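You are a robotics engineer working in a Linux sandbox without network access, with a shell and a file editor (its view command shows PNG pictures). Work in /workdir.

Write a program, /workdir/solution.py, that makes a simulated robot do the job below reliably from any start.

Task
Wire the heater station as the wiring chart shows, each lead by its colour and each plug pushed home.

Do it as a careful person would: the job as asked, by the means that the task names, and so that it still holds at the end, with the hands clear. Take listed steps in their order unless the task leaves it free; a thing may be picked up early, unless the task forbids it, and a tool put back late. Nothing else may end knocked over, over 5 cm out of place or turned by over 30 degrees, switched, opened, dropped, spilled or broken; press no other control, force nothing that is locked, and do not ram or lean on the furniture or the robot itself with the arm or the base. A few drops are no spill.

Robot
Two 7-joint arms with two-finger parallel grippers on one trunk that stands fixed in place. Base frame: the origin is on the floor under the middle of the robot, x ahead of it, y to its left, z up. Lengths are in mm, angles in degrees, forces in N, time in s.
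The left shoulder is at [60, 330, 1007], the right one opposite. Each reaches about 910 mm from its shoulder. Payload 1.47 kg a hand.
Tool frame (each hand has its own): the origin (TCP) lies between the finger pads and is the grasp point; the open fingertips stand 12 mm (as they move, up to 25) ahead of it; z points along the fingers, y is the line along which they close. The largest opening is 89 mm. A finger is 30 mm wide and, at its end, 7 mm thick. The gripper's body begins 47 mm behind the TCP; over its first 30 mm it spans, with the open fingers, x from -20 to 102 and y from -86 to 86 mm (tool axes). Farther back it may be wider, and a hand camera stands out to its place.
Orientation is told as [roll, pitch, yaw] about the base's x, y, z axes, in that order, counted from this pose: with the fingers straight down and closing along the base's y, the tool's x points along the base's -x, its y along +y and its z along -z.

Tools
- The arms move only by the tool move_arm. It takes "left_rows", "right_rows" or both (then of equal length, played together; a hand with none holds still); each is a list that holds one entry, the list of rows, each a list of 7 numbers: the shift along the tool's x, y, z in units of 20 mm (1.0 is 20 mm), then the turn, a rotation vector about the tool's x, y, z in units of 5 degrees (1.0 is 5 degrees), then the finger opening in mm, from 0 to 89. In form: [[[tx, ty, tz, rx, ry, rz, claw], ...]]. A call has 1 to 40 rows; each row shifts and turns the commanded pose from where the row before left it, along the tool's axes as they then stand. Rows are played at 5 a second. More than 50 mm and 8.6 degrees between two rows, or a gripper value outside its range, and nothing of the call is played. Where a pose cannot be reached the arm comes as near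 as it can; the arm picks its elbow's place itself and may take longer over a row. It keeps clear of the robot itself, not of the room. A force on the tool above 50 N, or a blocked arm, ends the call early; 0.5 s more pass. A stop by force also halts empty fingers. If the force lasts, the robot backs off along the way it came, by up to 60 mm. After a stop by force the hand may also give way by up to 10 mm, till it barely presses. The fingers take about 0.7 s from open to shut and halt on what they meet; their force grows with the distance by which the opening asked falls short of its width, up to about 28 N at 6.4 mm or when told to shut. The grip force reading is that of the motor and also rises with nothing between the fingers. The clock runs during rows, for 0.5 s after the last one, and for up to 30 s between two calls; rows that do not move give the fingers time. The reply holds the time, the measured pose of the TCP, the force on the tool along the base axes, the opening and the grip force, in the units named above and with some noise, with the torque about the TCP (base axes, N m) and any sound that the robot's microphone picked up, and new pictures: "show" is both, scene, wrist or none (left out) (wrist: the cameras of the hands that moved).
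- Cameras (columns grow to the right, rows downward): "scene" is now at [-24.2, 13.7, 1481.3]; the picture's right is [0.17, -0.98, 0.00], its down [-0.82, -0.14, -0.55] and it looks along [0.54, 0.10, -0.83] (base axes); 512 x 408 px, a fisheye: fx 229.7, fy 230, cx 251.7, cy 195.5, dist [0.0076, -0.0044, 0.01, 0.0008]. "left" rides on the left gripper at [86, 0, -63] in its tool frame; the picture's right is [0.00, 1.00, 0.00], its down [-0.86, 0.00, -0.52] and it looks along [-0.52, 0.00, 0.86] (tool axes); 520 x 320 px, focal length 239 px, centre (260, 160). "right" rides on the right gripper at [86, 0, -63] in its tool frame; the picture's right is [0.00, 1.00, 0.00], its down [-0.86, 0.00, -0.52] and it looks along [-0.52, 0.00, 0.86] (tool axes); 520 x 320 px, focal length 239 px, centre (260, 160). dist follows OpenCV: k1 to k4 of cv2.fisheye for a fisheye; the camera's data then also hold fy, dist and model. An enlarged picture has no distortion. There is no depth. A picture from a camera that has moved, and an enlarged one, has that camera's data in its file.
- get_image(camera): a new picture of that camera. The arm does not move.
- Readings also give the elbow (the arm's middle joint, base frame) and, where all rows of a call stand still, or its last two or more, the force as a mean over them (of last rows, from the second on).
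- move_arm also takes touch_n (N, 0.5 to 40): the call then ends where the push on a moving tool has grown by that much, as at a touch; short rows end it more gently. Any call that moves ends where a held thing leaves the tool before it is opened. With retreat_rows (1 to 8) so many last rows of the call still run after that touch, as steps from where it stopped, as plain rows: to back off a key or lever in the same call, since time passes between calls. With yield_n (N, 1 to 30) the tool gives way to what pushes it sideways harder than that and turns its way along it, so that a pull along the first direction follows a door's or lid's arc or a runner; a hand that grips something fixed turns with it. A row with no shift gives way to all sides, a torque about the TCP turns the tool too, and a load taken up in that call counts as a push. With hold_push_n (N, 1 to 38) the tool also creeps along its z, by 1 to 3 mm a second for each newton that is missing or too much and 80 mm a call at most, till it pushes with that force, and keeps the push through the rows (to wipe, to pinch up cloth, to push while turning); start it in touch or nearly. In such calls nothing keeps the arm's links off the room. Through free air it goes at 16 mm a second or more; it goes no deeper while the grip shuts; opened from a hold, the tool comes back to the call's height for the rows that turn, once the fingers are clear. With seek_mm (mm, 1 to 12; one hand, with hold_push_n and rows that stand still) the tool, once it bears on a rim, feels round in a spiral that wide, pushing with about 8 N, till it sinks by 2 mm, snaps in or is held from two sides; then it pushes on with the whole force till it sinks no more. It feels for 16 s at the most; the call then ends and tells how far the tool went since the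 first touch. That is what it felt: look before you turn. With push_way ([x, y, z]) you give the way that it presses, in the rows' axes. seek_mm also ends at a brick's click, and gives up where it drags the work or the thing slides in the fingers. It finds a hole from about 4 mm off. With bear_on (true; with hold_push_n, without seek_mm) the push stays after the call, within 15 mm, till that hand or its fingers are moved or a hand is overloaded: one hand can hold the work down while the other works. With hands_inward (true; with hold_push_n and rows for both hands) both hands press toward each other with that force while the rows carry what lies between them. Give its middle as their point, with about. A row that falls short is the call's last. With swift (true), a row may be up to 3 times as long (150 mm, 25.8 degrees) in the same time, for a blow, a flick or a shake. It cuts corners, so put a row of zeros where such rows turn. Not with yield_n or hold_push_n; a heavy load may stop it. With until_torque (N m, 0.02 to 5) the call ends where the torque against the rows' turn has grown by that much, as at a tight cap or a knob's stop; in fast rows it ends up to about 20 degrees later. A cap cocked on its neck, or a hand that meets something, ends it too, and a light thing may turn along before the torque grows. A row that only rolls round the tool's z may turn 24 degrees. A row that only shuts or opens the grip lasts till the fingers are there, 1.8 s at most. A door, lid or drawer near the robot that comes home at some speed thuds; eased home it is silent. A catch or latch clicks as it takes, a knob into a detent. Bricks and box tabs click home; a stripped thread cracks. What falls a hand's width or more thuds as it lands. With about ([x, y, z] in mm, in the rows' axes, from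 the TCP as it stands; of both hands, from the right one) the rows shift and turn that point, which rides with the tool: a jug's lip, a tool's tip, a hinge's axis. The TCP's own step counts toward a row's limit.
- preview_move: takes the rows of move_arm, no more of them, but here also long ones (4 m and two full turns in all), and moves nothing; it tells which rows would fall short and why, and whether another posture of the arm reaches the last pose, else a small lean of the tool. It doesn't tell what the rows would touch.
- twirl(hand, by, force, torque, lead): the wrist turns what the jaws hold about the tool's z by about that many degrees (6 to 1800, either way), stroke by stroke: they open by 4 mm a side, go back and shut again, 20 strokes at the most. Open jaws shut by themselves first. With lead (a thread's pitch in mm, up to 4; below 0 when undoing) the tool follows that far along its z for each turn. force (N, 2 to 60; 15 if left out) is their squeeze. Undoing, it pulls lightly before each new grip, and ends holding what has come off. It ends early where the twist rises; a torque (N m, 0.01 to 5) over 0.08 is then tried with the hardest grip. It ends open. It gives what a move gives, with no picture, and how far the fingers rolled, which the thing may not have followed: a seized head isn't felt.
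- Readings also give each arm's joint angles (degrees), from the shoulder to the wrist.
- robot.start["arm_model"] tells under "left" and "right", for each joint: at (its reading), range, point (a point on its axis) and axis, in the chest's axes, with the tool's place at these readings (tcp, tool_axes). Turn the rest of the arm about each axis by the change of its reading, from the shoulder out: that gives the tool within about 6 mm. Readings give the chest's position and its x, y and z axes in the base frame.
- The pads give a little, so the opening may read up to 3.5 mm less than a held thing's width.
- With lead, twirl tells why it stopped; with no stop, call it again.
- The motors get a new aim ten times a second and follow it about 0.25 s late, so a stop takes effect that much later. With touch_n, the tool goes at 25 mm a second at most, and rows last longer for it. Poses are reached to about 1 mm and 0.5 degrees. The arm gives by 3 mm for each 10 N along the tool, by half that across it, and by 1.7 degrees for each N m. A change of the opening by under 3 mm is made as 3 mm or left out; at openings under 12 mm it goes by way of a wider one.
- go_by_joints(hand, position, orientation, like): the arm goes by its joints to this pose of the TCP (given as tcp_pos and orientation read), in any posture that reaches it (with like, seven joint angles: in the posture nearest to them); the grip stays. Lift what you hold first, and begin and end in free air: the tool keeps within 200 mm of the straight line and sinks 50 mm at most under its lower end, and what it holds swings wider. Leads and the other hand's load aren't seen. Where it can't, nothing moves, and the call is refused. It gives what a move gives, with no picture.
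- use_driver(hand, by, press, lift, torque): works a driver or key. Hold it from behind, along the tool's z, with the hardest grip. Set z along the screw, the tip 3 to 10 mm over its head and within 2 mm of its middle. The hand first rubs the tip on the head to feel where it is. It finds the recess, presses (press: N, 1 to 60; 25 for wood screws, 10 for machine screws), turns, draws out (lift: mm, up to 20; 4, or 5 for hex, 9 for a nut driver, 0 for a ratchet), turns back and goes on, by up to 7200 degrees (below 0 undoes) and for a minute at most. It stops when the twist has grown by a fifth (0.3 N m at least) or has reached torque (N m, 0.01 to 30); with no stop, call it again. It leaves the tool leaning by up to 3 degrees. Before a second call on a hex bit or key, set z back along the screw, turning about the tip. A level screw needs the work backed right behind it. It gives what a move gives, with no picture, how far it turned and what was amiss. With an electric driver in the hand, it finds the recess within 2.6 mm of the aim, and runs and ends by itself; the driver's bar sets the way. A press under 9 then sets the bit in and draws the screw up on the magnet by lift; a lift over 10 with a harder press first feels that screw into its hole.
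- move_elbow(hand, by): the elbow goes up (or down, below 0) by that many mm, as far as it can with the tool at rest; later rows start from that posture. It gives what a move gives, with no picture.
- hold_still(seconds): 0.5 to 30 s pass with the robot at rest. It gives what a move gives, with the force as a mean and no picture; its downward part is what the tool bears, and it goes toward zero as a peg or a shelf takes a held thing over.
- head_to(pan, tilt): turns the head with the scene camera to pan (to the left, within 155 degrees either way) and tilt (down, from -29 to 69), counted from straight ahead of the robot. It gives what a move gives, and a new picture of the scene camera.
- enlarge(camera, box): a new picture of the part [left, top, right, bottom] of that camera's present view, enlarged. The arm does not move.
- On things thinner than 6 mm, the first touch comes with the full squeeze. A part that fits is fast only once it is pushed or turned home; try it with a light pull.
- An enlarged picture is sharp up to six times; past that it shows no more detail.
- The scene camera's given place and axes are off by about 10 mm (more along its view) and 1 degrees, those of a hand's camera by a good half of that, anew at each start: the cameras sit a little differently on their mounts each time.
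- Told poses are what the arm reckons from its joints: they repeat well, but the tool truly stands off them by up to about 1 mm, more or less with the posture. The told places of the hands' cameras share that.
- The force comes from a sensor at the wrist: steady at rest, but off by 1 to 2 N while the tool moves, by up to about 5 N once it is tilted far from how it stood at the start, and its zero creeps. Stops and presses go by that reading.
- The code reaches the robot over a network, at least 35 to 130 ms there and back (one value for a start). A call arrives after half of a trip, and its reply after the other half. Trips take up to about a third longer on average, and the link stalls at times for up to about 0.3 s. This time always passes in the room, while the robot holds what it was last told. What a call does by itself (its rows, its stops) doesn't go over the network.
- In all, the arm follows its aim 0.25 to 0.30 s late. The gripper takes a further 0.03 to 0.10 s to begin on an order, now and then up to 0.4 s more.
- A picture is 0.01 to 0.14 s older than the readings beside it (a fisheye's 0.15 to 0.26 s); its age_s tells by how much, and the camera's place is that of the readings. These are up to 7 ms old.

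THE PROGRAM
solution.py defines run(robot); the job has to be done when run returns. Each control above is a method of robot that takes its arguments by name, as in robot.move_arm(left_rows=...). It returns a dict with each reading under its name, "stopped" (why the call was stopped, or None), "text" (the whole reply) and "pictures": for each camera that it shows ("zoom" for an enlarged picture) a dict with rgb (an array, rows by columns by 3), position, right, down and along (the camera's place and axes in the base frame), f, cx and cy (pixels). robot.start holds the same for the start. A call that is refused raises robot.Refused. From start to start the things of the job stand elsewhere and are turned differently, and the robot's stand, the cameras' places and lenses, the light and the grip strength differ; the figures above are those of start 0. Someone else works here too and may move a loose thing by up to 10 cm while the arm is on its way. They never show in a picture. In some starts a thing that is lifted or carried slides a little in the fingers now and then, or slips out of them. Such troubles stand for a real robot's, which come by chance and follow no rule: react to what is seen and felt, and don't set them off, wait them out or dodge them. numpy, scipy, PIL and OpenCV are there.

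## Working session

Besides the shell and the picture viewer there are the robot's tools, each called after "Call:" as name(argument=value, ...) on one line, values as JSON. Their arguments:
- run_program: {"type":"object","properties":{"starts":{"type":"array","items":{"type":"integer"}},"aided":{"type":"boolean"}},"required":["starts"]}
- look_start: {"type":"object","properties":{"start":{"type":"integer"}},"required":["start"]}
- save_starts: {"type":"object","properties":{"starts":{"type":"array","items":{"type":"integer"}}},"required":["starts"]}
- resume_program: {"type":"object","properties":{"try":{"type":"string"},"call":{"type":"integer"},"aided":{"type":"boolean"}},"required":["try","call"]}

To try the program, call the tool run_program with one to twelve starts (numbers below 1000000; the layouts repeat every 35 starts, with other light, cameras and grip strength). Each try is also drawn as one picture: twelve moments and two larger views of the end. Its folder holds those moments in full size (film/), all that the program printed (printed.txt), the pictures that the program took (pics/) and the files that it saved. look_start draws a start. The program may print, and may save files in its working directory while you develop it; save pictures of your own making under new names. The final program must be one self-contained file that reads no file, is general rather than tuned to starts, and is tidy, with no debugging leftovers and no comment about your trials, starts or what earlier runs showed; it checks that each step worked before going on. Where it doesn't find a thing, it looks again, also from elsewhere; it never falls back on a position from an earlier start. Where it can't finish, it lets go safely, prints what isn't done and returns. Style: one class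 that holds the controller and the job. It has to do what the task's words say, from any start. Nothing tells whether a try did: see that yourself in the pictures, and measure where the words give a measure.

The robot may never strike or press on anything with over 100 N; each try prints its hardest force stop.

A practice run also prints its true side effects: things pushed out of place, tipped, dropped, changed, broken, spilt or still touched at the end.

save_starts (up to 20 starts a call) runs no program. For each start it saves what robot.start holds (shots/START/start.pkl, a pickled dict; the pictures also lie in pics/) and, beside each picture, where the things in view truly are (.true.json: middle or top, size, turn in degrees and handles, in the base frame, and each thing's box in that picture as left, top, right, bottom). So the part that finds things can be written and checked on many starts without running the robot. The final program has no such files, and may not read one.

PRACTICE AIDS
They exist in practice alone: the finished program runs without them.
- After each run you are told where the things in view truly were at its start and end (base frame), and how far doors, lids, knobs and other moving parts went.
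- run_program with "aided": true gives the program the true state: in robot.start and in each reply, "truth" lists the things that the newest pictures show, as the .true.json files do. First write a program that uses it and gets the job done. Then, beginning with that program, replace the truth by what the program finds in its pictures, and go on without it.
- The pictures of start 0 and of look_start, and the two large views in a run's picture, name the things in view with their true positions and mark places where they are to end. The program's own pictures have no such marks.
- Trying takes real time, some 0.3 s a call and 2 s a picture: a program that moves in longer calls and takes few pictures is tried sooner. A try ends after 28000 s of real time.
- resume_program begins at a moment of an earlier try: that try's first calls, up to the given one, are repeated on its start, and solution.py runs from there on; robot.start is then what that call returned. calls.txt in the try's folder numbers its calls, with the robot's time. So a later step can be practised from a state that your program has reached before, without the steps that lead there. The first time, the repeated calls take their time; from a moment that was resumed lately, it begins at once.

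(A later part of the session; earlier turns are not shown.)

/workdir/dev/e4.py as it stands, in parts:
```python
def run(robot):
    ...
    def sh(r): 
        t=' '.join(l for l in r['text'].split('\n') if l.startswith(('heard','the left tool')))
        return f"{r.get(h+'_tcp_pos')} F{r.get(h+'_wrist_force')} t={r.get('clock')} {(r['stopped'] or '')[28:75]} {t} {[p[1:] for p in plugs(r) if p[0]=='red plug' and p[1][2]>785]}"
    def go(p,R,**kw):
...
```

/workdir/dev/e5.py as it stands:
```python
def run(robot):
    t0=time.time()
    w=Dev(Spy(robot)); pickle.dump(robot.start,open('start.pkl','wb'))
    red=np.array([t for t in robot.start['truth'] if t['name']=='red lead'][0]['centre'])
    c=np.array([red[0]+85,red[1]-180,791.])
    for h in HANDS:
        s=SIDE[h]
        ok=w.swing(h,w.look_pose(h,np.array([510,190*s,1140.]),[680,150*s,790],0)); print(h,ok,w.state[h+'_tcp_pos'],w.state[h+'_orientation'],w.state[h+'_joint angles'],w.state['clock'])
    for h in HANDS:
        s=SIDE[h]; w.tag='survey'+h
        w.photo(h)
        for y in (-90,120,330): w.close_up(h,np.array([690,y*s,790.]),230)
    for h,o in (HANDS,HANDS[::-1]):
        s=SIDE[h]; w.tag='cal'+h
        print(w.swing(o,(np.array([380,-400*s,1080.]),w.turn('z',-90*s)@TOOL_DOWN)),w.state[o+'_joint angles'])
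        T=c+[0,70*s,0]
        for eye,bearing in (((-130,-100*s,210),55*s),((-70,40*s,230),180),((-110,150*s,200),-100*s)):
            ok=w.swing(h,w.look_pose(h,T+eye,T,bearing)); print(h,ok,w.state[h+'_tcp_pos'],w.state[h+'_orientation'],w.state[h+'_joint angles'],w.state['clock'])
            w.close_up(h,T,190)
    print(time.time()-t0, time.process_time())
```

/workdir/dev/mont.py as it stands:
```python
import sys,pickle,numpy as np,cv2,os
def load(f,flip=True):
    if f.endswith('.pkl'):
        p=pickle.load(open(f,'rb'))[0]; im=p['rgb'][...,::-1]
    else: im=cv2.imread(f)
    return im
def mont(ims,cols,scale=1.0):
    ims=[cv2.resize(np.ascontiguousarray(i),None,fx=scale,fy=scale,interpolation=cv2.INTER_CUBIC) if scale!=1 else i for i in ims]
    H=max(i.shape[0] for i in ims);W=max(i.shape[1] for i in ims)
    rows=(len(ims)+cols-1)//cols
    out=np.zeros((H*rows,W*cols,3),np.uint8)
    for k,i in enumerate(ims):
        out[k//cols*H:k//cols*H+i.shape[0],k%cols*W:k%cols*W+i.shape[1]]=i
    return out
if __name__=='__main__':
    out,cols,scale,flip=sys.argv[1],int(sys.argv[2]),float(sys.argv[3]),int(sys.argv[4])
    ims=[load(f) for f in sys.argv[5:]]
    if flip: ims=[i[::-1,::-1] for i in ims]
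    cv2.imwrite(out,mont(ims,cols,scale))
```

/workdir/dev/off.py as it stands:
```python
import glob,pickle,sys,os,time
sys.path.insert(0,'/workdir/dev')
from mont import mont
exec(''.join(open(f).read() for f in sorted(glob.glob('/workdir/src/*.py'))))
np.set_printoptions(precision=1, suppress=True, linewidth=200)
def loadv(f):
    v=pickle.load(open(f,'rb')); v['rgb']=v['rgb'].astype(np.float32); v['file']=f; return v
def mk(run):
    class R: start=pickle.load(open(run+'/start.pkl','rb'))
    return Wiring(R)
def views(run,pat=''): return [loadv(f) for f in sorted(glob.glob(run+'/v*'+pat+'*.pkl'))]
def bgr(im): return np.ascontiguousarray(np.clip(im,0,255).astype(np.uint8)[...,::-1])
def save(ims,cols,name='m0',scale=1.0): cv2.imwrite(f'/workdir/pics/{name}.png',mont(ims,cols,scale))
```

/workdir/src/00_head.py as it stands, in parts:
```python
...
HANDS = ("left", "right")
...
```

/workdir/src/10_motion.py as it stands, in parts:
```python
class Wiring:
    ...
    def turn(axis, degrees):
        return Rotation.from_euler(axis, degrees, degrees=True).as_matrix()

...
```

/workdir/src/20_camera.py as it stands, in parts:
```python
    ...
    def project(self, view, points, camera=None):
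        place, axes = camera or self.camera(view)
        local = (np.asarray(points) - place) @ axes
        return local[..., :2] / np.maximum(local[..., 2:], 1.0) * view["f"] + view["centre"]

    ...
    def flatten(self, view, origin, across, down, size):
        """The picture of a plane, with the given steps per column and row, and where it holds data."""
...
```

View /workdir/pics/m0.png

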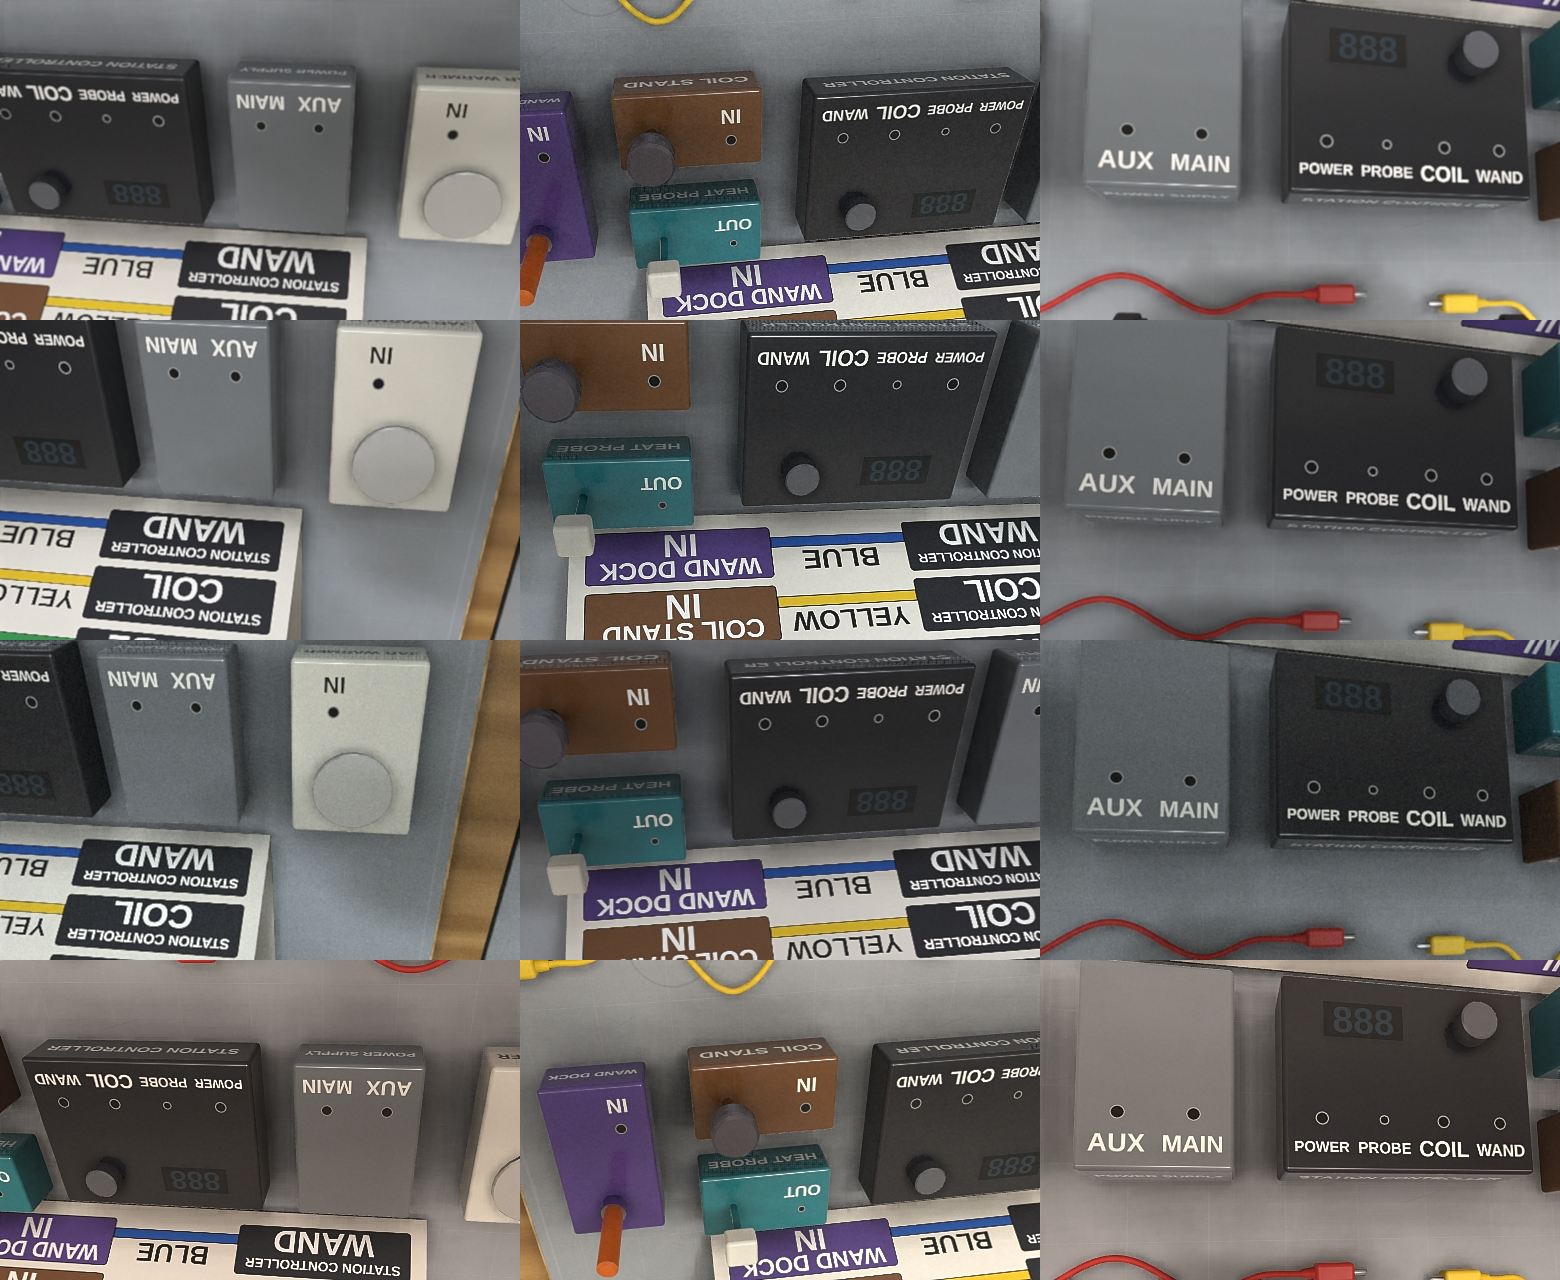

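```bash
cd /workdir; cat > src/30_sockets.py <<'EOF'
    # ------------------------------------------------------------------ sockets and devices

    def plan_view(self, view, middle, half_x, half_y, step):
        """A view laid flat on the level of middle, far side up; also gives pixel -> place."""
        origin = middle + [half_x, half_y, 0.0]
        size = (int(2 * half_y / step) + 1, int(2 * half_x / step) + 1)
        flat, seen = self.flatten(view, origin, [0, -step, 0], [-step, 0, 0], size)
        return flat, seen, lambda column, row: origin - [row * step, column * step, 0.0]

    @staticmethod
    def peak_offset(scores, row, column):
        """Where a peak lies between the pixels, as (columns, rows)."""
        shifts = []
        for low, top, high in (scores[row, column - 1:column + 2], scores[row - 1:row + 2, column]):
            shifts.append(0.5 * (low - high) / min(low - 2 * top + high, -1e-9))
        return np.clip(shifts, -1.0, 1.0)

    def find_sockets(self, view, middle, half_x, half_y, step=0.3, reach=6.0):
        """Round dark holes on the level of middle: spots whose shading depends on the radius alone."""
        flat, seen, place_of = self.plan_view(view, middle, half_x, half_y, step)
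        grey = cv2.GaussianBlur(flat.mean(2), (0, 0), 0.3 / step)
        grey -= grey.mean()
        half = int(reach / step)
        radius = np.hypot(*np.mgrid[-half:half + 1, -half:half + 1]) * step
        ring_of = np.where(radius <= reach, np.maximum(radius / 0.5, 2).astype(int), -1)
        disc = (ring_of >= 0).astype(np.float32)
        disc /= disc.sum()
        mean = cv2.filter2D(grey, -1, disc)
        spread = cv2.filter2D(grey * grey, -1, disc) - mean * mean
        explained, means = np.zeros_like(grey), []
        for index in range(2, ring_of.max() + 1):
            ring = (ring_of == index).astype(np.float32)
            if ring.any():
                means.append(cv2.filter2D(grey, -1, ring / ring.sum()))
                explained += disc[ring > 0].sum() * (means[-1] - mean) ** 2
        scores = explained / (spread + 3.0)
        hollow = np.max(means[2:7], 0) - means[0]
        whole = ndimage.minimum_filter(seen, 2 * half + 3, mode="constant")
        peaks = (scores == ndimage.maximum_filter(scores, half)) & (scores > 0.55) & (hollow > 8) & whole
        sockets = []
        for row, column in zip(*np.nonzero(peaks)):
            place = place_of(*(np.array([column, row]) + self.peak_offset(scores, row, column)))
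            around = flat[row - half:row + half + 1, column - half:column + half + 1][(radius > 5) & (radius < reach + 1)]
            sockets.append({"place": place, "pixel": self.project(view, place), "score": scores[row, column],
                            "colour": np.median(around, 0) / self.grey_of(view), "view": view})
        return sockets

    @staticmethod
    def grey_of(view):
        """The colour that the grey work board has in a view."""
        if "grey" not in view:
            pixels = view["rgb"][::3, ::3].reshape(-1, 3)
            dull = pixels[(np.ptp(pixels, axis=1) < 0.25 * pixels.max(1)) & (pixels.mean(1) > 70)]
            view["grey"] = np.median(dull, 0) if len(dull) > 50 else np.full(3, 128.0)
        return view["grey"]

    def sockets_in(self, view, height):
        """All sockets that a view shows on the given level."""
        rows, columns = view["rgb"].shape[:2]
        corners = np.array([[0, 0], [columns, 0], [0, rows], [columns, rows]], float)
        eye = self.camera(view)[0]
        rays = self.rays(view, corners)
        places = eye + rays * (eye[2] - height) / np.maximum(-rays[:, 2:], 0.5)
        low, high = places.min(0), places.max(0)
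        return self.find_sockets(view, np.array([*(low + high)[:2] / 2, height]), *(high - low)[:2] / 2, step=0.4)

    def adjust(self, sightings, places):
        """Fit both cameras' mounting errors and the sockets' places to (socket index, view, pixel)."""
        def unpack(values):
            return dict(zip(HANDS, values[:12].reshape(2, 6))), np.column_stack(
                [values[13:].reshape(-1, 2), np.full(len(places), values[12])])

        def misses(values):
            errors, points = unpack(values)
            out = [values[:12] / np.tile([4.0, 4.0, 6.0, 0.5, 0.5, 0.5], 2) * 0.3]
            for index, view, pixel in sightings:
                camera = self.camera(view, errors[view["hand"]])
                scale = np.linalg.norm(points[index] - camera[0]) / view["f"]
                out.append((self.project(view, points[index], camera) - pixel) * scale)
            return np.concatenate(out)

        guess = np.concatenate([*(self.mount_error[hand] for hand in HANDS), [places[0, 2]], places[:, :2].ravel()])
        fit = optimize.least_squares(misses, guess, loss="soft_l1", f_scale=0.7)
        self.mount_error, points = unpack(fit.x)
        return points, np.hypot(*fit.fun[12:].reshape(-1, 2).T)

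EOF
python3 - <<'EOF'
exec(open('/workdir/dev/off.py').read())
np.set_printoptions(precision=2)
OFF=np.array([(669,207),(669,117),(669,77),(669,4),(669,-34),(669,-72),(669,-110),(666,-190),(751,-190),(669,-319)])-[576,127]
for s in (1,2,4,5,7,8,9,15):
    run=f'runs/010_start{s}'; w=mk(run); vs=views(run)
    tr=w.robot.start['truth']; pl=[t['centre'] for t in tr if t['name']=='red plug']; red=np.array([t for t in tr if t['name']=='red lead'][0]['centre'])
    d=np.subtract(pl[0],pl[1]); a=np.degrees(np.arctan2(-d[0],d[1]))
    P=np.column_stack([red[:2]+OFF@w.turn('z',a)[:2,:2].T,np.full(10,791.)])
    S=[];bad=[];t=time.time();sc=[];cols={}
    for v in vs:
        if v['f']<300: continue
        for k in w.sockets_in(v,791.):
            dd=np.linalg.norm(P-k['place'],axis=1)
            if dd.min()<18: S.append((dd.argmin(),v,k['pixel'])); sc.append(k['score']); cols.setdefault(dd.argmin(),[]).append(k['colour'])
            else: bad.append((v['file'][-18:],k['place'].round(),round(float(k['score']),2),k['colour']))
    t=time.time()-t
    Q,res=w.adjust(S,P)
    print(s,'n',len(S),np.bincount([x[0] for x in S]),'minscore %.2f t %.1f'%(min(sc),t),'res',np.sqrt(np.mean(res**2)).round(2),res.max().round(2),'z',Q[0,2].round(1),w.mount_error['left'],w.mount_error['right'],'bad',bad)
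    L=(Q-Q[3])@w.turn('z',np.degrees(np.arctan2(*(Q[1]-Q[6])[[0,1]]))*-1)
    if s in(1,2,7): print(L[:,:2].T, {int(k):np.mean(c,0) for k,c in cols.items() if k in (0,1,3,7,8,9)})
    print('    mean off',(Q-P).mean(0))
EOF
```

```text
1 n 69 [ 3  4  5  9 10 19  7  5  5  2] minscore 0.59 t 24.1 res 6.25 19.29 z 789.5 [ 2.47  2.3  -2.94  0.17 -0.22 -0.04] [-1.93 -6.03 -1.25 -0.44  0.2  -0.6 ] bad [('001_surveyleft.pkl', array([ 755., -198.,  791.]), 0.59, array([0.36, 0.71, 0.74], dtype=float32)), ('001_surveyleft.pkl', array([ 745., -136.,  791.]), 0.88, array([0.58, 0.94, 0.95], dtype=float32)), ('001_surveyleft.pkl', array([743.,  17., 791.]), 0.68, array([0.36, 0.36, 0.35], dtype=float32)), ('001_surveyleft.pkl', array([743.,   5., 791.]), 0.74, array([0.36, 0.36, 0.36], dtype=float32)), ('001_surveyleft.pkl', array([743.,  30., 791.]), 0.64, array([0.37, 0.37, 0.37], dtype=float32)), ('001_surveyleft.pkl', array([736.,  30., 791.]), 0.7, array([0.37, 0.37, 0.38], dtype=float32)), ('001_surveyleft.pkl', array([736.,  17., 791.]), 0.68, array([0.36, 0.37, 0.38], dtype=float32)), ('001_surveyleft.pkl', array([736.,   5., 791.]), 0.68, array([0.36, 0.37, 0.38], dtype=float32)), ('001_surveyleft.pkl', array([663., -20., 791.]), 0.59, array([0.39, 0.38, 0.38], dtype=float32)), ('002_surveyleft.pkl', array([817., 119., 791.]), 0.59, array([0.65, 0.65, 0.66], dtype=float32)), ('002_surveyleft.pkl', array([796.,  84., 791.]), 0.56, array([1.64, 1.63, 1.66], dtype=float32)), ('002_surveyleft.pkl', array([793., 122., 791.]), 0.61, array([1.38, 1.37, 1.38], dtype=float32)), ('002_surveyleft.pkl', array([783., 123., 791.]), 0.6, array([1.23, 1.21, 1.16], dtype=float32)), ('002_surveyleft.pkl', array([743.,  30., 791.]), 0.68, array([0.36, 0.36, 0.36], dtype=float32)), ('002_surveyleft.pkl',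 array([743.,  17., 791.]), 0.71, array([0.35, 0.35, 0.35], dtype=float32)), ('002_surveyleft.pkl', array([743.,   5., 791.]), 0.68, array([0.35, 0.35, 0.36], dtype=float32)), ('002_surveyleft.pkl', array([736.,   5., 791.]), 0.67, array([0.35, 0.37, 0.38], dtype=float32)), ('002_surveyleft.pkl', array([736.,  30., 791.]), 0.66, array([0.35, 0.37, 0.37], dtype=float32)), ('002_surveyleft.pkl', array([736.,  18., 791.]), 0.61, array([0.35, 0.37, 0.37], dtype=float32)), ('002_surveyleft.pkl', array([663., -20., 791.]), 0.6, array([0.45, 0.43, 0.43], dtype=float32)), ('05_surveyright.pkl', array([750.,  30., 791.]), 0.65, array([0.34, 0.35, 0.35], dtype=float32)), ('05_surveyright.pkl', array([750.,  17., 791.]), 0.72, array([0.34, 0.35, 0.36], dtype=float32)), ('05_surveyright.pkl', array([750.,   4., 791.]), 0.68, array([0.34, 0.35, 0.35], dtype=float32)), ('05_surveyright.pkl', array([743.,  30., 791.]), 0.71, array([0.33, 0.36, 0.37], dtype=float32)), ('05_surveyright.pkl', array([743.,  17., 791.]), 0.66, array([0.34, 0.36, 0.37], dtype=float32)), ('05_surveyright.pkl', array([743.,   4., 791.]), 0.71, array([0.34, 0.36, 0.37], dtype=float32)), ('06_surveyright.pkl', array([ 824., -164.,  791.]), 0.65, array([1.75, 1.71, 1.72], dtype=float32)), ('06_surveyright.pkl', array([ 824., -149.,  791.]), 0.56, array([1.72, 1.67, 1.69], dtype=float32)), ('06_surveyright.pkl', array([ 824., -129.,  791.]), 0.56, array([1.77, 1.7 , 1.72], dtype=float32)), ('06_surveyright.pkl', array([ 759., -203.,  791.]), 0.58, array([0.35, 0.73, 0.76], dtype=float32)), ('06_surveyright.pkl', array([750.,  30., 791.]), 0.7, array([0.34, 0.36, 0.36], dtype=float32)), ('06_surveyright.pkl', array([750.,  17., 791.]), 0.71, array([0.34, 0.36, 0.35], dtype=float32)), ('06_surveyright.pkl', array([750.,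   4., 791.]), 0.69, array([0.35, 0.36, 0.35], dtype=float32)), ('06_surveyright.pkl', array([743.,  30., 791.]), 0.7, array([0.35, 0.37, 0.38], dtype=float32)), ('06_surveyright.pkl', array([743.,  17., 791.]), 0.73, array([0.35, 0.37, 0.38], dtype=float32)), ('06_surveyright.pkl', array([743.,   4., 791.]), 0.72, array([0.35, 0.37, 0.38], dtype=float32)), ('07_surveyright.pkl', array([ 759., -203.,  791.]), 0.66, array([0.31, 0.64, 0.66], dtype=float32)), ('07_surveyright.pkl', array([ 720., -196.,  791.]), 0.55, array([0.24, 0.35, 0.37], dtype=float32)), ('07_surveyright.pkl', array([ 720., -205.,  791.]), 0.57, array([0.25, 0.37, 0.38], dtype=float32)), ('07_surveyright.pkl', array([ 720., -214.,  791.]), 0.62, array([0.23, 0.35, 0.37], dtype=float32)), ('1/v008_calleft.pkl', array([742.,  27., 791.]), 0.6, array([0.33, 0.35, 0.37], dtype=float32)), ('1/v008_calleft.pkl', array([743.,  14., 791.]), 0.58, array([0.32, 0.34, 0.35], dtype=float32)), ('1/v008_calleft.pkl', array([736.,   2., 791.]), 0.63, array([0.38, 0.39, 0.4 ], dtype=float32)), ('1/v008_calleft.pkl', array([736.,  27., 791.]), 0.63, array([0.34, 0.36, 0.37], dtype=float32)), ('1/v008_calleft.pkl', array([736.,  14., 791.]), 0.6, array([0.35, 0.37, 0.37], dtype=float32)), ('1/v008_calleft.pkl', array([663., -23., 791.]), 0.59, array([0.4 , 0.39, 0.38], dtype=float32)), ('1/v009_calleft.pkl', array([743.,  31., 791.]), 0.64, array([0.37, 0.36, 0.36], dtype=float32)), ('1/v009_calleft.pkl', array([743.,  18., 791.]), 0.63, array([0.37, 0.37, 0.37], dtype=float32)), ('1/v009_calleft.pkl', array([744.,   6., 791.]), 0.65, array([0.38, 0.38, 0.37], dtype=float32)), ('1/v009_calleft.pkl', array([737.,  31., 791.]), 0.64, array([0.37, 0.38, 0.38], dtype=float32)), ('1/v009_calleft.pkl', array([737.,  19., 791.]),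 0.65, array([0.38, 0.39, 0.39], dtype=float32)), ('1/v009_calleft.pkl', array([737.,   6., 791.]), 0.61, array([0.37, 0.38, 0.38], dtype=float32)), ('1/v009_calleft.pkl', array([665., -18., 791.]), 0.59, array([0.41, 0.4 , 0.4 ], dtype=float32)), ('1/v010_calleft.pkl', array([741.,   7., 791.]), 0.61, array([0.34, 0.35, 0.36], dtype=float32)), ('1/v010_calleft.pkl', array([741.,  32., 791.]), 0.62, array([0.32, 0.33, 0.34], dtype=float32)), ('1/v010_calleft.pkl', array([741.,  19., 791.]), 0.66, array([0.34, 0.34, 0.35], dtype=float32)), ('1/v010_calleft.pkl', array([734.,   7., 791.]), 0.58, array([0.35, 0.37, 0.37], dtype=float32)), ('1/v010_calleft.pkl', array([734.,  32., 791.]), 0.66, array([0.34, 0.35, 0.35], dtype=float32)), ('1/v010_calleft.pkl', array([734.,  19., 791.]), 0.67, array([0.34, 0.36, 0.36], dtype=float32)), ('1/v010_calleft.pkl', array([662., -17., 791.]), 0.63, array([0.53, 0.52, 0.51], dtype=float32)), ('1/v010_calleft.pkl', array([662., -27., 791.]), 0.85, array([0.66, 0.64, 0.64], dtype=float32)), ('/v011_calright.pkl', array([ 760., -207.,  791.]), 0.64, array([0.4 , 0.79, 0.82], dtype=float32)), ('/v011_calright.pkl', array([752.,  26., 791.]), 0.61, array([0.39, 0.39, 0.39], dtype=float32)), ('/v011_calright.pkl', array([752.,  13., 791.]), 0.68, array([0.4 , 0.39, 0.39], dtype=float32)), ('/v011_calright.pkl', array([752.,  -0., 791.]), 0.7, array([0.38, 0.36, 0.36], dtype=float32)), ('/v011_calright.pkl', array([745.,  26., 791.]), 0.61, array([0.36, 0.38, 0.4 ], dtype=float32)), ('/v011_calright.pkl', array([745.,  13., 791.]), 0.64, array([0.38, 0.39, 0.4 ], dtype=float32)), ('/v011_calright.pkl', array([744.,  -0., 791.]), 0.65, array([0.36, 0.37, 0.38], dtype=float32)), ('/v011_calright.pkl', array([ 673., -206.,  791.]), 0.67, array([0.54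, 0.38, 0.27], dtype=float32)), ('/v012_calright.pkl', array([ 749., -204.,  791.]), 0.56, array([0.35, 0.79, 0.82], dtype=float32)), ('/v012_calright.pkl', array([741.,  26., 791.]), 0.69, array([0.34, 0.35, 0.35], dtype=float32)), ('/v012_calright.pkl', array([741.,  13., 791.]), 0.7, array([0.35, 0.36, 0.36], dtype=float32)), ('/v012_calright.pkl', array([ 741., -142.,  791.]), 0.9, array([0.52, 1.01, 1.05], dtype=float32)), ('/v012_calright.pkl', array([741.,  -0., 791.]), 0.67, array([0.35, 0.36, 0.36], dtype=float32)), ('/v012_calright.pkl', array([734.,  26., 791.]), 0.7, array([0.34, 0.36, 0.37], dtype=float32)), ('/v012_calright.pkl', array([734.,  13., 791.]), 0.72, array([0.34, 0.36, 0.37], dtype=float32)), ('/v012_calright.pkl', array([734.,  -0., 791.]), 0.7, array([0.35, 0.37, 0.38], dtype=float32)), ('/v012_calright.pkl', array([660., -25., 791.]), 0.6, array([0.39, 0.39, 0.4 ], dtype=float32)), ('/v012_calright.pkl', array([660., -34., 791.]), 0.86, array([0.4 , 0.4 , 0.41], dtype=float32)), ('/v013_calright.pkl', array([ 743., -138.,  791.]), 0.89, array([0.48, 0.88, 0.91], dtype=float32)), ('/v013_calright.pkl', array([743.,  31., 791.]), 0.68, array([0.37, 0.38, 0.38], dtype=float32)), ('/v013_calright.pkl', array([743.,  18., 791.]), 0.64, array([0.36, 0.37, 0.37], dtype=float32)), ('/v013_calright.pkl', array([743.,   6., 791.]), 0.68, array([0.35, 0.36, 0.36], dtype=float32)), ('/v013_calright.pkl', array([736.,  31., 791.]), 0.71, array([0.38, 0.4 , 0.4 ], dtype=float32)), ('/v013_calright.pkl', array([736.,  18., 791.]), 0.72, array([0.37, 0.39, 0.39], dtype=float32)), ('/v013_calright.pkl', array([736.,   6., 791.]), 0.69, array([0.36, 0.38, 0.38], dtype=float32)), ('/v013_calright.pkl', array([662., -20., 791.]), 0.6, array([0.43, 0.43, 0.43], dtype=float32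)), ('/v013_calright.pkl', array([662., -29., 791.]), 0.85, array([0.5, 0.5, 0.5], dtype=float32)), ('/v013_calright.pkl', array([578., -63., 791.]), 0.63, array([1.1 , 1.1 , 1.06], dtype=float32))]
[[   0.25    0.02   -0.07    0.      0.02   -3.1     0.02   -3.78   81.73    0.31]
 [ 201.48  111.82   72.22    0.    -37.72  -74.52 -113.   -192.42 -192.06 -320.12]] {8: array([0.52, 0.94, 0.97], dtype=float32), 3: array([0.38, 0.37, 0.38], dtype=float32), 7: array([0.79, 0.55, 0.38], dtype=float32), 1: array([0.84, 0.85, 0.85], dtype=float32), 0: array([1.33, 1.3 , 1.21], dtype=float32), 9: array([0.54, 0.42, 0.73], dtype=float32)}
    mean off [ 0.19  0.34 -1.45]
2 n 68 [ 3  4  5  9 10 19  7  5  4  2] minscore 0.56 t 25.2 res 6.21 19.7 z 791.5 [-5.64  3.28 -1.68 -0.26  0.03 -0.29] [ 3.76 -0.77 -8.2   0.25  0.26  0.49] bad [('001_surveyleft.pkl', array([ 801., -175.,  791.]), 0.56, array([1.63, 1.58, 1.63], dtype=float32)), ('001_surveyleft.pkl', array([ 737., -191.,  791.]), 0.75, array([0.36, 0.73, 0.75], dtype=float32)), ('001_surveyleft.pkl', array([ 728., -129.,  791.]), 0.9, array([0.7 , 1.01, 1.01], dtype=float32)), ('001_surveyleft.pkl', array([727.,  38., 791.]), 0.71, array([0.38, 0.38, 0.38], dtype=float32)), ('001_surveyleft.pkl', array([727.,  25., 791.]), 0.71, array([0.38, 0.38, 0.38], dtype=float32)), ('001_surveyleft.pkl', array([727.,  12., 791.]), 0.69, array([0.38, 0.38, 0.37], dtype=float32)), ('001_surveyleft.pkl', array([720.,  38., 791.]), 0.68, array([0.38, 0.39, 0.39], dtype=float32)), ('001_surveyleft.pkl', array([720.,  25., 791.]), 0.7, array([0.38, 0.39, 0.39], dtype=float32)), ('001_surveyleft.pkl', array([720.,  12., 791.]), 0.69, array([0.37, 0.39, 0.39], dtype=float32)), ('001_surveyleft.pkl', array([647., -12., 791.]), 0.6, array([0.49, 0.48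, 0.46], dtype=float32)), ('001_surveyleft.pkl', array([647., -22., 791.]), 0.88, array([0.59, 0.57, 0.55], dtype=float32)), ('002_surveyleft.pkl', array([801., 147., 791.]), 0.58, array([1.04, 1.02, 1.02], dtype=float32)), ('002_surveyleft.pkl', array([801., 126., 791.]), 0.59, array([0.81, 0.79, 0.79], dtype=float32)), ('002_surveyleft.pkl', array([801., 119., 791.]), 0.59, array([0.94, 0.93, 0.92], dtype=float32)), ('002_surveyleft.pkl', array([779.,  90., 791.]), 0.57, array([1.75, 1.73, 1.69], dtype=float32)), ('002_surveyleft.pkl', array([778., 128., 791.]), 0.6, array([1.43, 1.41, 1.38], dtype=float32)), ('002_surveyleft.pkl', array([767., 130., 791.]), 0.65, array([1.29, 1.25, 1.19], dtype=float32)), ('002_surveyleft.pkl', array([727.,  38., 791.]), 0.68, array([0.36, 0.36, 0.36], dtype=float32)), ('002_surveyleft.pkl', array([727.,  25., 791.]), 0.7, array([0.36, 0.36, 0.36], dtype=float32)), ('002_surveyleft.pkl', array([727.,  12., 791.]), 0.69, array([0.35, 0.36, 0.36], dtype=float32)), ('002_surveyleft.pkl', array([720.,  37., 791.]), 0.64, array([0.36, 0.37, 0.38], dtype=float32)), ('002_surveyleft.pkl', array([720.,  25., 791.]), 0.66, array([0.35, 0.37, 0.38], dtype=float32)), ('002_surveyleft.pkl', array([720.,  12., 791.]), 0.65, array([0.35, 0.37, 0.37], dtype=float32)), ('002_surveyleft.pkl', array([647., -12., 791.]), 0.61, array([0.57, 0.55, 0.53], dtype=float32)), ('002_surveyleft.pkl', array([647., -22., 791.]), 0.88, array([0.66, 0.64, 0.62], dtype=float32)), ('05_surveyright.pkl', array([737.,  -4., 791.]), 0.65, array([0.39, 0.38, 0.37], dtype=float32)), ('05_surveyright.pkl', array([737.,  21., 791.]), 0.63, array([0.39, 0.39, 0.38], dtype=float32)), ('05_surveyright.pkl', array([737.,   8., 791.]), 0.62, array([0.38, 0.38, 0.37], dtype=float32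)), ('05_surveyright.pkl', array([730.,   8., 791.]), 0.69, array([0.38, 0.38, 0.38], dtype=float32)), ('05_surveyright.pkl', array([730.,  -4., 791.]), 0.67, array([0.38, 0.38, 0.38], dtype=float32)), ('05_surveyright.pkl', array([729.,  21., 791.]), 0.72, array([0.38, 0.38, 0.37], dtype=float32)), ('06_surveyright.pkl', array([ 814., -168.,  791.]), 0.58, array([1.79, 1.75, 1.76], dtype=float32)), ('06_surveyright.pkl', array([ 750., -208.,  791.]), 0.55, array([0.33, 0.69, 0.71], dtype=float32)), ('06_surveyright.pkl', array([737.,   8., 791.]), 0.66, array([0.35, 0.35, 0.34], dtype=float32)), ('06_surveyright.pkl', array([737.,  -4., 791.]), 0.65, array([0.35, 0.35, 0.34], dtype=float32)), ('06_surveyright.pkl', array([737.,  21., 791.]), 0.66, array([0.35, 0.35, 0.34], dtype=float32)), ('06_surveyright.pkl', array([730.,  -5., 791.]), 0.6, array([0.36, 0.36, 0.35], dtype=float32)), ('06_surveyright.pkl', array([730.,  21., 791.]), 0.67, array([0.35, 0.36, 0.36], dtype=float32)), ('06_surveyright.pkl', array([730.,   8., 791.]), 0.58, array([0.36, 0.36, 0.35], dtype=float32)), ('06_surveyright.pkl', array([ 712., -219.,  791.]), 0.56, array([0.22, 0.34, 0.35], dtype=float32)), ('07_surveyright.pkl', array([ 750., -208.,  791.]), 0.57, array([0.27, 0.56, 0.62], dtype=float32)), ('07_surveyright.pkl', array([ 712., -219.,  791.]), 0.56, array([0.19, 0.3 , 0.33], dtype=float32)), ('2/v008_calleft.pkl', array([894.,  86., 791.]), 0.64, array([1.64, 1.61, 1.6 ], dtype=float32)), ('2/v008_calleft.pkl', array([724.,   4., 791.]), 0.63, array([0.4 , 0.4 , 0.39], dtype=float32)), ('2/v008_calleft.pkl', array([724.,  29., 791.]), 0.68, array([0.38, 0.38, 0.39], dtype=float32)), ('2/v008_calleft.pkl', array([724.,  17., 791.]), 0.6, array([0.36, 0.37, 0.38], dtype=float32)), ('2/v008_calleft.pkl',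 array([717.,   4., 791.]), 0.61, array([0.39, 0.4 , 0.41], dtype=float32)), ('2/v008_calleft.pkl', array([717.,  29., 791.]), 0.64, array([0.39, 0.4 , 0.4 ], dtype=float32)), ('2/v008_calleft.pkl', array([717.,  17., 791.]), 0.64, array([0.38, 0.39, 0.39], dtype=float32)), ('2/v008_calleft.pkl', array([645., -20., 791.]), 0.61, array([0.42, 0.4 , 0.39], dtype=float32)), ('2/v009_calleft.pkl', array([739.,  24., 791.]), 0.68, array([0.4, 0.4, 0.4], dtype=float32)), ('2/v009_calleft.pkl', array([739.,  11., 791.]), 0.72, array([0.4, 0.4, 0.4], dtype=float32)), ('2/v009_calleft.pkl', array([739.,  -2., 791.]), 0.73, array([0.4, 0.4, 0.4], dtype=float32)), ('2/v009_calleft.pkl', array([732.,  24., 791.]), 0.71, array([0.41, 0.42, 0.42], dtype=float32)), ('2/v009_calleft.pkl', array([732.,  11., 791.]), 0.72, array([0.4 , 0.41, 0.42], dtype=float32)), ('2/v009_calleft.pkl', array([732.,  -2., 791.]), 0.7, array([0.4 , 0.41, 0.42], dtype=float32)), ('2/v010_calleft.pkl', array([742.,  31., 791.]), 0.61, array([0.35, 0.37, 0.38], dtype=float32)), ('2/v010_calleft.pkl', array([742.,  18., 791.]), 0.63, array([0.36, 0.37, 0.39], dtype=float32)), ('2/v010_calleft.pkl', array([742.,   5., 791.]), 0.56, array([0.38, 0.39, 0.4 ], dtype=float32)), ('2/v010_calleft.pkl', array([735.,   5., 791.]), 0.62, array([0.4 , 0.41, 0.42], dtype=float32)), ('2/v010_calleft.pkl', array([735.,  31., 791.]), 0.7, array([0.38, 0.4 , 0.4 ], dtype=float32)), ('2/v010_calleft.pkl', array([735.,  18., 791.]), 0.65, array([0.38, 0.4 , 0.41], dtype=float32)), ('/v011_calright.pkl', array([ 743., -207.,  791.]), 0.58, array([0.4 , 0.78, 0.81], dtype=float32)), ('/v011_calright.pkl', array([ 732., -144.,  791.]), 0.89, array([0.5 , 0.94, 0.96], dtype=float32)), ('/v011_calright.pkl', array([729.,  -3., 791.]),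 0.64, array([0.41, 0.39, 0.39], dtype=float32)), ('/v011_calright.pkl', array([728.,  22., 791.]), 0.61, array([0.41, 0.4 , 0.4 ], dtype=float32)), ('/v011_calright.pkl', array([729.,  10., 791.]), 0.64, array([0.42, 0.41, 0.4 ], dtype=float32)), ('/v011_calright.pkl', array([722.,  -3., 791.]), 0.61, array([0.39, 0.39, 0.39], dtype=float32)), ('/v011_calright.pkl', array([722.,  22., 791.]), 0.59, array([0.4, 0.4, 0.4], dtype=float32)), ('/v011_calright.pkl', array([722.,   9., 791.]), 0.66, array([0.38, 0.39, 0.38], dtype=float32)), ('/v011_calright.pkl', array([650., -37., 791.]), 0.87, array([0.36, 0.35, 0.34], dtype=float32)), ('/v011_calright.pkl', array([650., -28., 791.]), 0.55, array([0.38, 0.36, 0.35], dtype=float32)), ('/v012_calright.pkl', array([ 740., -192.,  791.]), 0.59, array([0.35, 0.79, 0.81], dtype=float32)), ('/v012_calright.pkl', array([ 731., -131.,  791.]), 0.89, array([0.5 , 0.99, 1.02], dtype=float32)), ('/v012_calright.pkl', array([728.,   8., 791.]), 0.71, array([0.4 , 0.4 , 0.38], dtype=float32)), ('/v012_calright.pkl', array([728.,  33., 791.]), 0.65, array([0.39, 0.39, 0.37], dtype=float32)), ('/v012_calright.pkl', array([728.,  21., 791.]), 0.66, array([0.4 , 0.39, 0.38], dtype=float32)), ('/v012_calright.pkl', array([721.,  33., 791.]), 0.65, array([0.38, 0.39, 0.38], dtype=float32)), ('/v012_calright.pkl', array([721.,  21., 791.]), 0.65, array([0.39, 0.39, 0.38], dtype=float32)), ('/v012_calright.pkl', array([721.,   8., 791.]), 0.64, array([0.39, 0.39, 0.38], dtype=float32)), ('/v012_calright.pkl', array([650., -27., 791.]), 0.85, array([0.38, 0.37, 0.37], dtype=float32)), ('/v013_calright.pkl', array([807.,  19., 791.]), 0.55, array([0.5 , 0.47, 0.45], dtype=float32)), ('/v013_calright.pkl', array([ 743., -131.,  791.]), 0.88, array([0.43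, 0.79, 0.83], dtype=float32)), ('/v013_calright.pkl', array([740.,  39., 791.]), 0.7, array([0.38, 0.38, 0.37], dtype=float32)), ('/v013_calright.pkl', array([740.,  26., 791.]), 0.69, array([0.37, 0.36, 0.36], dtype=float32)), ('/v013_calright.pkl', array([740.,  14., 791.]), 0.67, array([0.37, 0.37, 0.36], dtype=float32)), ('/v013_calright.pkl', array([733.,  39., 791.]), 0.66, array([0.38, 0.39, 0.39], dtype=float32)), ('/v013_calright.pkl', array([733.,  26., 791.]), 0.63, array([0.37, 0.37, 0.37], dtype=float32)), ('/v013_calright.pkl', array([733.,  13., 791.]), 0.65, array([0.36, 0.36, 0.36], dtype=float32)), ('/v013_calright.pkl', array([658., -14., 791.]), 0.57, array([0.38, 0.36, 0.36], dtype=float32))]
< truncated lines 6-19 >
...[737., 132., 791.]), 0.61, array([0.41, 0.41, 0.42], dtype=float32)), ('9/v010_calleft.pkl', array([736., 176., 791.]), 0.57, array([0.38, 0.39, 0.4 ], dtype=float32)), ('9/v010_calleft.pkl', array([726., 141., 791.]), 0.62, array([0.4 , 0.42, 0.43], dtype=float32)), ('9/v010_calleft.pkl', array([726., 167., 791.]), 0.68, array([0.39, 0.41, 0.42], dtype=float32)), ('9/v010_calleft.pkl', array([726., 154., 791.]), 0.64, array([0.39, 0.41, 0.43], dtype=float32)), ('9/v010_calleft.pkl', array([651., 114., 791.]), 0.67, array([0.91, 0.89, 0.85], dtype=float32)), ('9/v010_calleft.pkl', array([651., 104., 791.]), 0.85, array([0.96, 0.94, 0.9 ], dtype=float32)), ('/v011_calright.pkl', array([756., -68., 791.]), 0.56, array([0.43, 0.8 , 0.83], dtype=float32)), ('/v011_calright.pkl', array([745.,  -4., 791.]), 0.89, array([0.8 , 1.09, 1.08], dtype=float32)), ('/v011_calright.pkl', array([742., 157., 791.]), 0.67, array([0.43, 0.42, 0.42], dtype=float32)), ('/v011_calright.pkl', array([742., 143., 791.]), 0.67, array([0.41, 0.39, 0.4 ], dtype=float32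)), ('/v011_calright.pkl', array([735., 156., 791.]), 0.57, array([0.43, 0.43, 0.44], dtype=float32)), ('/v011_calright.pkl', array([735., 143., 791.]), 0.64, array([0.4 , 0.4 , 0.41], dtype=float32)), ('/v011_calright.pkl', array([734., 170., 791.]), 0.66, array([0.41, 0.41, 0.42], dtype=float32)), ('/v011_calright.pkl', array([667., -68., 791.]), 0.59, array([0.57, 0.4 , 0.29], dtype=float32)), ('/v011_calright.pkl', array([660.,  53., 791.]), 0.58, array([0.41, 0.39, 0.38], dtype=float32)), ('/v011_calright.pkl', array([659., 116., 791.]), 0.6, array([0.42, 0.4 , 0.39], dtype=float32)), ('/v012_calright.pkl', array([742., 135., 791.]), 0.68, array([0.4 , 0.4 , 0.39], dtype=float32)), ('/v012_calright.pkl', array([742., 162., 791.]), 0.69, array([0.39, 0.38, 0.39], dtype=float32)), ('/v012_calright.pkl', array([742., 149., 791.]), 0.7, array([0.39, 0.39, 0.39], dtype=float32)), ('/v012_calright.pkl', array([735., 135., 791.]), 0.71, array([0.4 , 0.41, 0.42], dtype=float32)), ('/v012_calright.pkl', array([735., 162., 791.]), 0.66, array([0.4 , 0.41, 0.41], dtype=float32)), ('/v012_calright.pkl', array([735., 149., 791.]), 0.72, array([0.4 , 0.41, 0.41], dtype=float32)), ('/v012_calright.pkl', array([660.,  45., 791.]), 0.56, array([0.4 , 0.39, 0.39], dtype=float32)), ('/v013_calright.pkl', array([736., 133., 791.]), 0.58, array([0.36, 0.36, 0.36], dtype=float32)), ('/v013_calright.pkl', array([735., 159., 791.]), 0.64, array([0.39, 0.38, 0.38], dtype=float32)), ('/v013_calright.pkl', array([735., 146., 791.]), 0.62, array([0.38, 0.38, 0.37], dtype=float32)), ('/v013_calright.pkl', array([728., 146., 791.]), 0.7, array([0.39, 0.39, 0.4 ], dtype=float32)), ('/v013_calright.pkl', array([728., 133., 791.]), 0.66, array([0.38, 0.38, 0.38], dtype=float32)), ('/v013_calright.pkl',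 array([728., 159., 791.]), 0.58, array([0.39, 0.4 , 0.4 ], dtype=float32)), ('/v013_calright.pkl', array([654., 106., 791.]), 0.6, array([0.52, 0.48, 0.46], dtype=float32)), ('/v013_calright.pkl', array([654.,  96., 791.]), 0.91, array([0.58, 0.54, 0.51], dtype=float32)), ('/v013_calright.pkl', array([569.,  61., 791.]), 0.56, array([1.07, 1.08, 1.03], dtype=float32))]
    mean off [-0.87 -0.32 -0.48]
15 n 43 [ 0  2  3  5  6 12  5  3  7] minscore 0.57 t 28.8 res 6.57 16.64 z 791.3 [-1.26 -0.12 -2.54 -0.1  -0.14 -0.  ] [ 4.39  0.12 -4.18  0.75 -0.67  0.59] bad [('001_surveyleft.pkl', array([698.,  -7., 791.]), 0.58, array([1.6 , 1.64, 1.66], dtype=float32)), ('001_surveyleft.pkl', array([642., -63., 791.]), 0.72, array([0.24, 0.26, 0.27], dtype=float32)), ('001_surveyleft.pkl', array([642., -76., 791.]), 0.7, array([0.24, 0.25, 0.26], dtype=float32)), ('001_surveyleft.pkl', array([642., -89., 791.]), 0.7, array([0.24, 0.25, 0.26], dtype=float32)), ('001_surveyleft.pkl', array([635., -63., 791.]), 0.68, array([0.23, 0.26, 0.28], dtype=float32)), ('001_surveyleft.pkl', array([635., -76., 791.]), 0.72, array([0.24, 0.26, 0.28], dtype=float32)), ('001_surveyleft.pkl', array([635., -89., 791.]), 0.69, array([0.24, 0.26, 0.28], dtype=float32)), ('002_surveyleft.pkl', array([826., -56., 791.]), 0.71, array([2.12, 2.09, 2.01], dtype=float32)), ('002_surveyleft.pkl', array([825.,  19., 791.]), 0.74, array([2.06, 2.03, 1.95], dtype=float32)), ('002_surveyleft.pkl', array([825.,  -4., 791.]), 0.66, array([2.09, 2.06, 1.99], dtype=float32)), ('002_surveyleft.pkl', array([813., -51., 791.]), 0.66, array([2.1 , 2.07, 1.99], dtype=float32)), ('002_surveyleft.pkl', array([698.,  -7., 791.]), 0.58, array([1.91, 1.9 , 1.86], dtype=float32)), ('002_surveyleft.pkl', array([688.,  35., 791.]),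 0.59, array([1.39, 1.35, 1.3 ], dtype=float32)), ('05_surveyright.pkl', array([701., -26., 791.]), 0.57, array([1.81, 1.8 , 1.76], dtype=float32)), ('05_surveyright.pkl', array([649., -70., 791.]), 0.63, array([0.32, 0.31, 0.31], dtype=float32)), ('05_surveyright.pkl', array([641., -70., 791.]), 0.63, array([0.3, 0.3, 0.3], dtype=float32)), ('06_surveyright.pkl', array([832.,  47., 791.]), 0.69, array([1.63, 1.67, 1.69], dtype=float32)), ('06_surveyright.pkl', array([831.,  97., 791.]), 0.61, array([1.62, 1.64, 1.68], dtype=float32)), ('06_surveyright.pkl', array([819.,  41., 791.]), 0.61, array([1.62, 1.65, 1.68], dtype=float32)), ('06_surveyright.pkl', array([ 784., -304.,  791.]), 0.57, array([1.16, 1.16, 1.17], dtype=float32)), ('06_surveyright.pkl', array([ 783., -201.,  791.]), 0.58, array([1.47, 1.49, 1.52], dtype=float32)), ('06_surveyright.pkl', array([ 724., -228.,  791.]), 0.72, array([1.11, 1.13, 1.17], dtype=float32)), ('06_surveyright.pkl', array([ 724., -248.,  791.]), 0.72, array([1.05, 1.07, 1.1 ], dtype=float32)), ('06_surveyright.pkl', array([ 724., -263.,  791.]), 0.83, array([1.03, 1.05, 1.08], dtype=float32)), ('06_surveyright.pkl', array([ 724., -278.,  791.]), 0.59, array([1.02, 1.03, 1.06], dtype=float32)), ('06_surveyright.pkl', array([701., -25., 791.]), 0.58, array([1.41, 1.44, 1.48], dtype=float32)), ('06_surveyright.pkl', array([649., -70., 791.]), 0.64, array([0.25, 0.26, 0.27], dtype=float32)), ('06_surveyright.pkl', array([649., -83., 791.]), 0.6, array([0.24, 0.25, 0.26], dtype=float32)), ('06_surveyright.pkl', array([649., -95., 791.]), 0.67, array([0.24, 0.25, 0.26], dtype=float32)), ('06_surveyright.pkl', array([642., -95., 791.]), 0.67, array([0.24, 0.25, 0.27], dtype=float32)), ('06_surveyright.pkl', array([641., -70., 791.]), 0.62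, array([0.23, 0.24, 0.26], dtype=float32)), ('06_surveyright.pkl', array([641., -83., 791.]), 0.63, array([0.23, 0.24, 0.26], dtype=float32)), ('07_surveyright.pkl', array([ 785., -304.,  791.]), 0.56, array([1.65, 1.6 , 1.54], dtype=float32)), ('07_surveyright.pkl', array([ 783., -201.,  791.]), 0.58, array([2.09, 2.05, 1.99], dtype=float32)), ('07_surveyright.pkl', array([ 724., -248.,  791.]), 0.68, array([1.51, 1.48, 1.46], dtype=float32)), ('07_surveyright.pkl', array([ 724., -263.,  791.]), 0.82, array([1.49, 1.46, 1.44], dtype=float32)), ('07_surveyright.pkl', array([ 724., -278.,  791.]), 0.61, array([1.45, 1.42, 1.4 ], dtype=float32)), ('07_surveyright.pkl', array([ 724., -228.,  791.]), 0.73, array([1.61, 1.58, 1.57], dtype=float32)), ('07_surveyright.pkl', array([ 660., -301.,  791.]), 0.67, array([0.31, 0.67, 0.72], dtype=float32)), ('5/v008_calleft.pkl', array([639., -66., 791.]), 0.57, array([0.4 , 0.41, 0.42], dtype=float32)), ('5/v008_calleft.pkl', array([639., -92., 791.]), 0.62, array([0.4 , 0.39, 0.4 ], dtype=float32)), ('5/v008_calleft.pkl', array([632., -66., 791.]), 0.61, array([0.42, 0.43, 0.44], dtype=float32)), ('5/v008_calleft.pkl', array([632., -79., 791.]), 0.65, array([0.4 , 0.41, 0.42], dtype=float32)), ('5/v008_calleft.pkl', array([632., -92., 791.]), 0.63, array([0.4 , 0.41, 0.43], dtype=float32)), ('5/v008_calleft.pkl', array([ 558., -116.,  791.]), 0.6, array([0.42, 0.4 , 0.39], dtype=float32)), ('5/v009_calleft.pkl', array([641., -69., 791.]), 0.67, array([0.4 , 0.39, 0.39], dtype=float32)), ('5/v009_calleft.pkl', array([641., -82., 791.]), 0.68, array([0.39, 0.39, 0.39], dtype=float32)), ('5/v009_calleft.pkl', array([641., -95., 791.]), 0.68, array([0.39, 0.39, 0.38], dtype=float32)), ('5/v009_calleft.pkl', array([634., -69., 791.]),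 0.67, array([0.4 , 0.41, 0.41], dtype=float32)), ('5/v009_calleft.pkl', array([634., -82., 791.]), 0.67, array([0.39, 0.4 , 0.4 ], dtype=float32)), ('5/v009_calleft.pkl', array([634., -95., 791.]), 0.66, array([0.39, 0.39, 0.4 ], dtype=float32)), ('5/v009_calleft.pkl', array([ 560., -119.,  791.]), 0.61, array([0.38, 0.36, 0.36], dtype=float32)), ('5/v009_calleft.pkl', array([ 559., -180.,  791.]), 0.57, array([0.35, 0.34, 0.34], dtype=float32)), ('5/v010_calleft.pkl', array([637., -69., 791.]), 0.66, array([0.38, 0.39, 0.4 ], dtype=float32)), ('5/v010_calleft.pkl', array([637., -82., 791.]), 0.6, array([0.39, 0.4 , 0.41], dtype=float32)), ('5/v010_calleft.pkl', array([637., -95., 791.]), 0.57, array([0.4 , 0.41, 0.42], dtype=float32)), ('/v011_calright.pkl', array([641., -86., 791.]), 0.6, array([0.42, 0.4 , 0.4 ], dtype=float32)), ('/v011_calright.pkl', array([641., -99., 791.]), 0.65, array([0.39, 0.37, 0.38], dtype=float32)), ('/v011_calright.pkl', array([640., -73., 791.]), 0.62, array([0.42, 0.4 , 0.4 ], dtype=float32)), ('/v011_calright.pkl', array([634., -99., 791.]), 0.62, array([0.38, 0.38, 0.39], dtype=float32)), ('/v011_calright.pkl', array([633., -73., 791.]), 0.61, array([0.4 , 0.4 , 0.41], dtype=float32)), ('/v011_calright.pkl', array([634., -86., 791.]), 0.62, array([0.39, 0.39, 0.4 ], dtype=float32)), ('/v012_calright.pkl', array([ 644., -293.,  791.]), 0.6, array([0.35, 0.76, 0.79], dtype=float32)), ('/v012_calright.pkl', array([ 636., -233.,  791.]), 0.86, array([0.5 , 0.95, 0.97], dtype=float32)), ('/v012_calright.pkl', array([633., -93., 791.]), 0.62, array([0.4 , 0.39, 0.38], dtype=float32)), ('/v012_calright.pkl', array([633., -69., 791.]), 0.64, array([0.4 , 0.39, 0.38], dtype=float32)), ('/v012_calright.pkl', array([633., -81., 791.]), 0.62, array([0.4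 , 0.4 , 0.39], dtype=float32)), ('/v012_calright.pkl', array([626., -68., 791.]), 0.64, array([0.39, 0.39, 0.39], dtype=float32)), ('/v012_calright.pkl', array([626., -81., 791.]), 0.63, array([0.4 , 0.4 , 0.39], dtype=float32)), ('/v012_calright.pkl', array([626., -93., 791.]), 0.6, array([0.4 , 0.4 , 0.39], dtype=float32)), ('/v012_calright.pkl', array([ 555., -118.,  791.]), 0.58, array([0.4 , 0.38, 0.38], dtype=float32)), ('/v012_calright.pkl', array([ 555., -127.,  791.]), 0.87, array([0.4 , 0.38, 0.38], dtype=float32)), ('/v013_calright.pkl', array([ 643., -230.,  791.]), 0.9, array([0.44, 0.78, 0.8 ], dtype=float32)), ('/v013_calright.pkl', array([641., -85., 791.]), 0.64, array([0.37, 0.37, 0.37], dtype=float32)), ('/v013_calright.pkl', array([641., -59., 791.]), 0.62, array([0.39, 0.38, 0.38], dtype=float32)), ('/v013_calright.pkl', array([641., -72., 791.]), 0.68, array([0.37, 0.37, 0.36], dtype=float32)), ('/v013_calright.pkl', array([634., -72., 791.]), 0.63, array([0.38, 0.39, 0.39], dtype=float32)), ('/v013_calright.pkl', array([634., -85., 791.]), 0.61, array([0.38, 0.38, 0.38], dtype=float32)), ('/v013_calright.pkl', array([633., -59., 791.]), 0.59, array([0.39, 0.4 , 0.39], dtype=float32)), ('/v013_calright.pkl', array([ 560., -112.,  791.]), 0.59, array([0.39, 0.37, 0.36], dtype=float32))]
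    mean off [ 1.53 -0.55  0.29]
```

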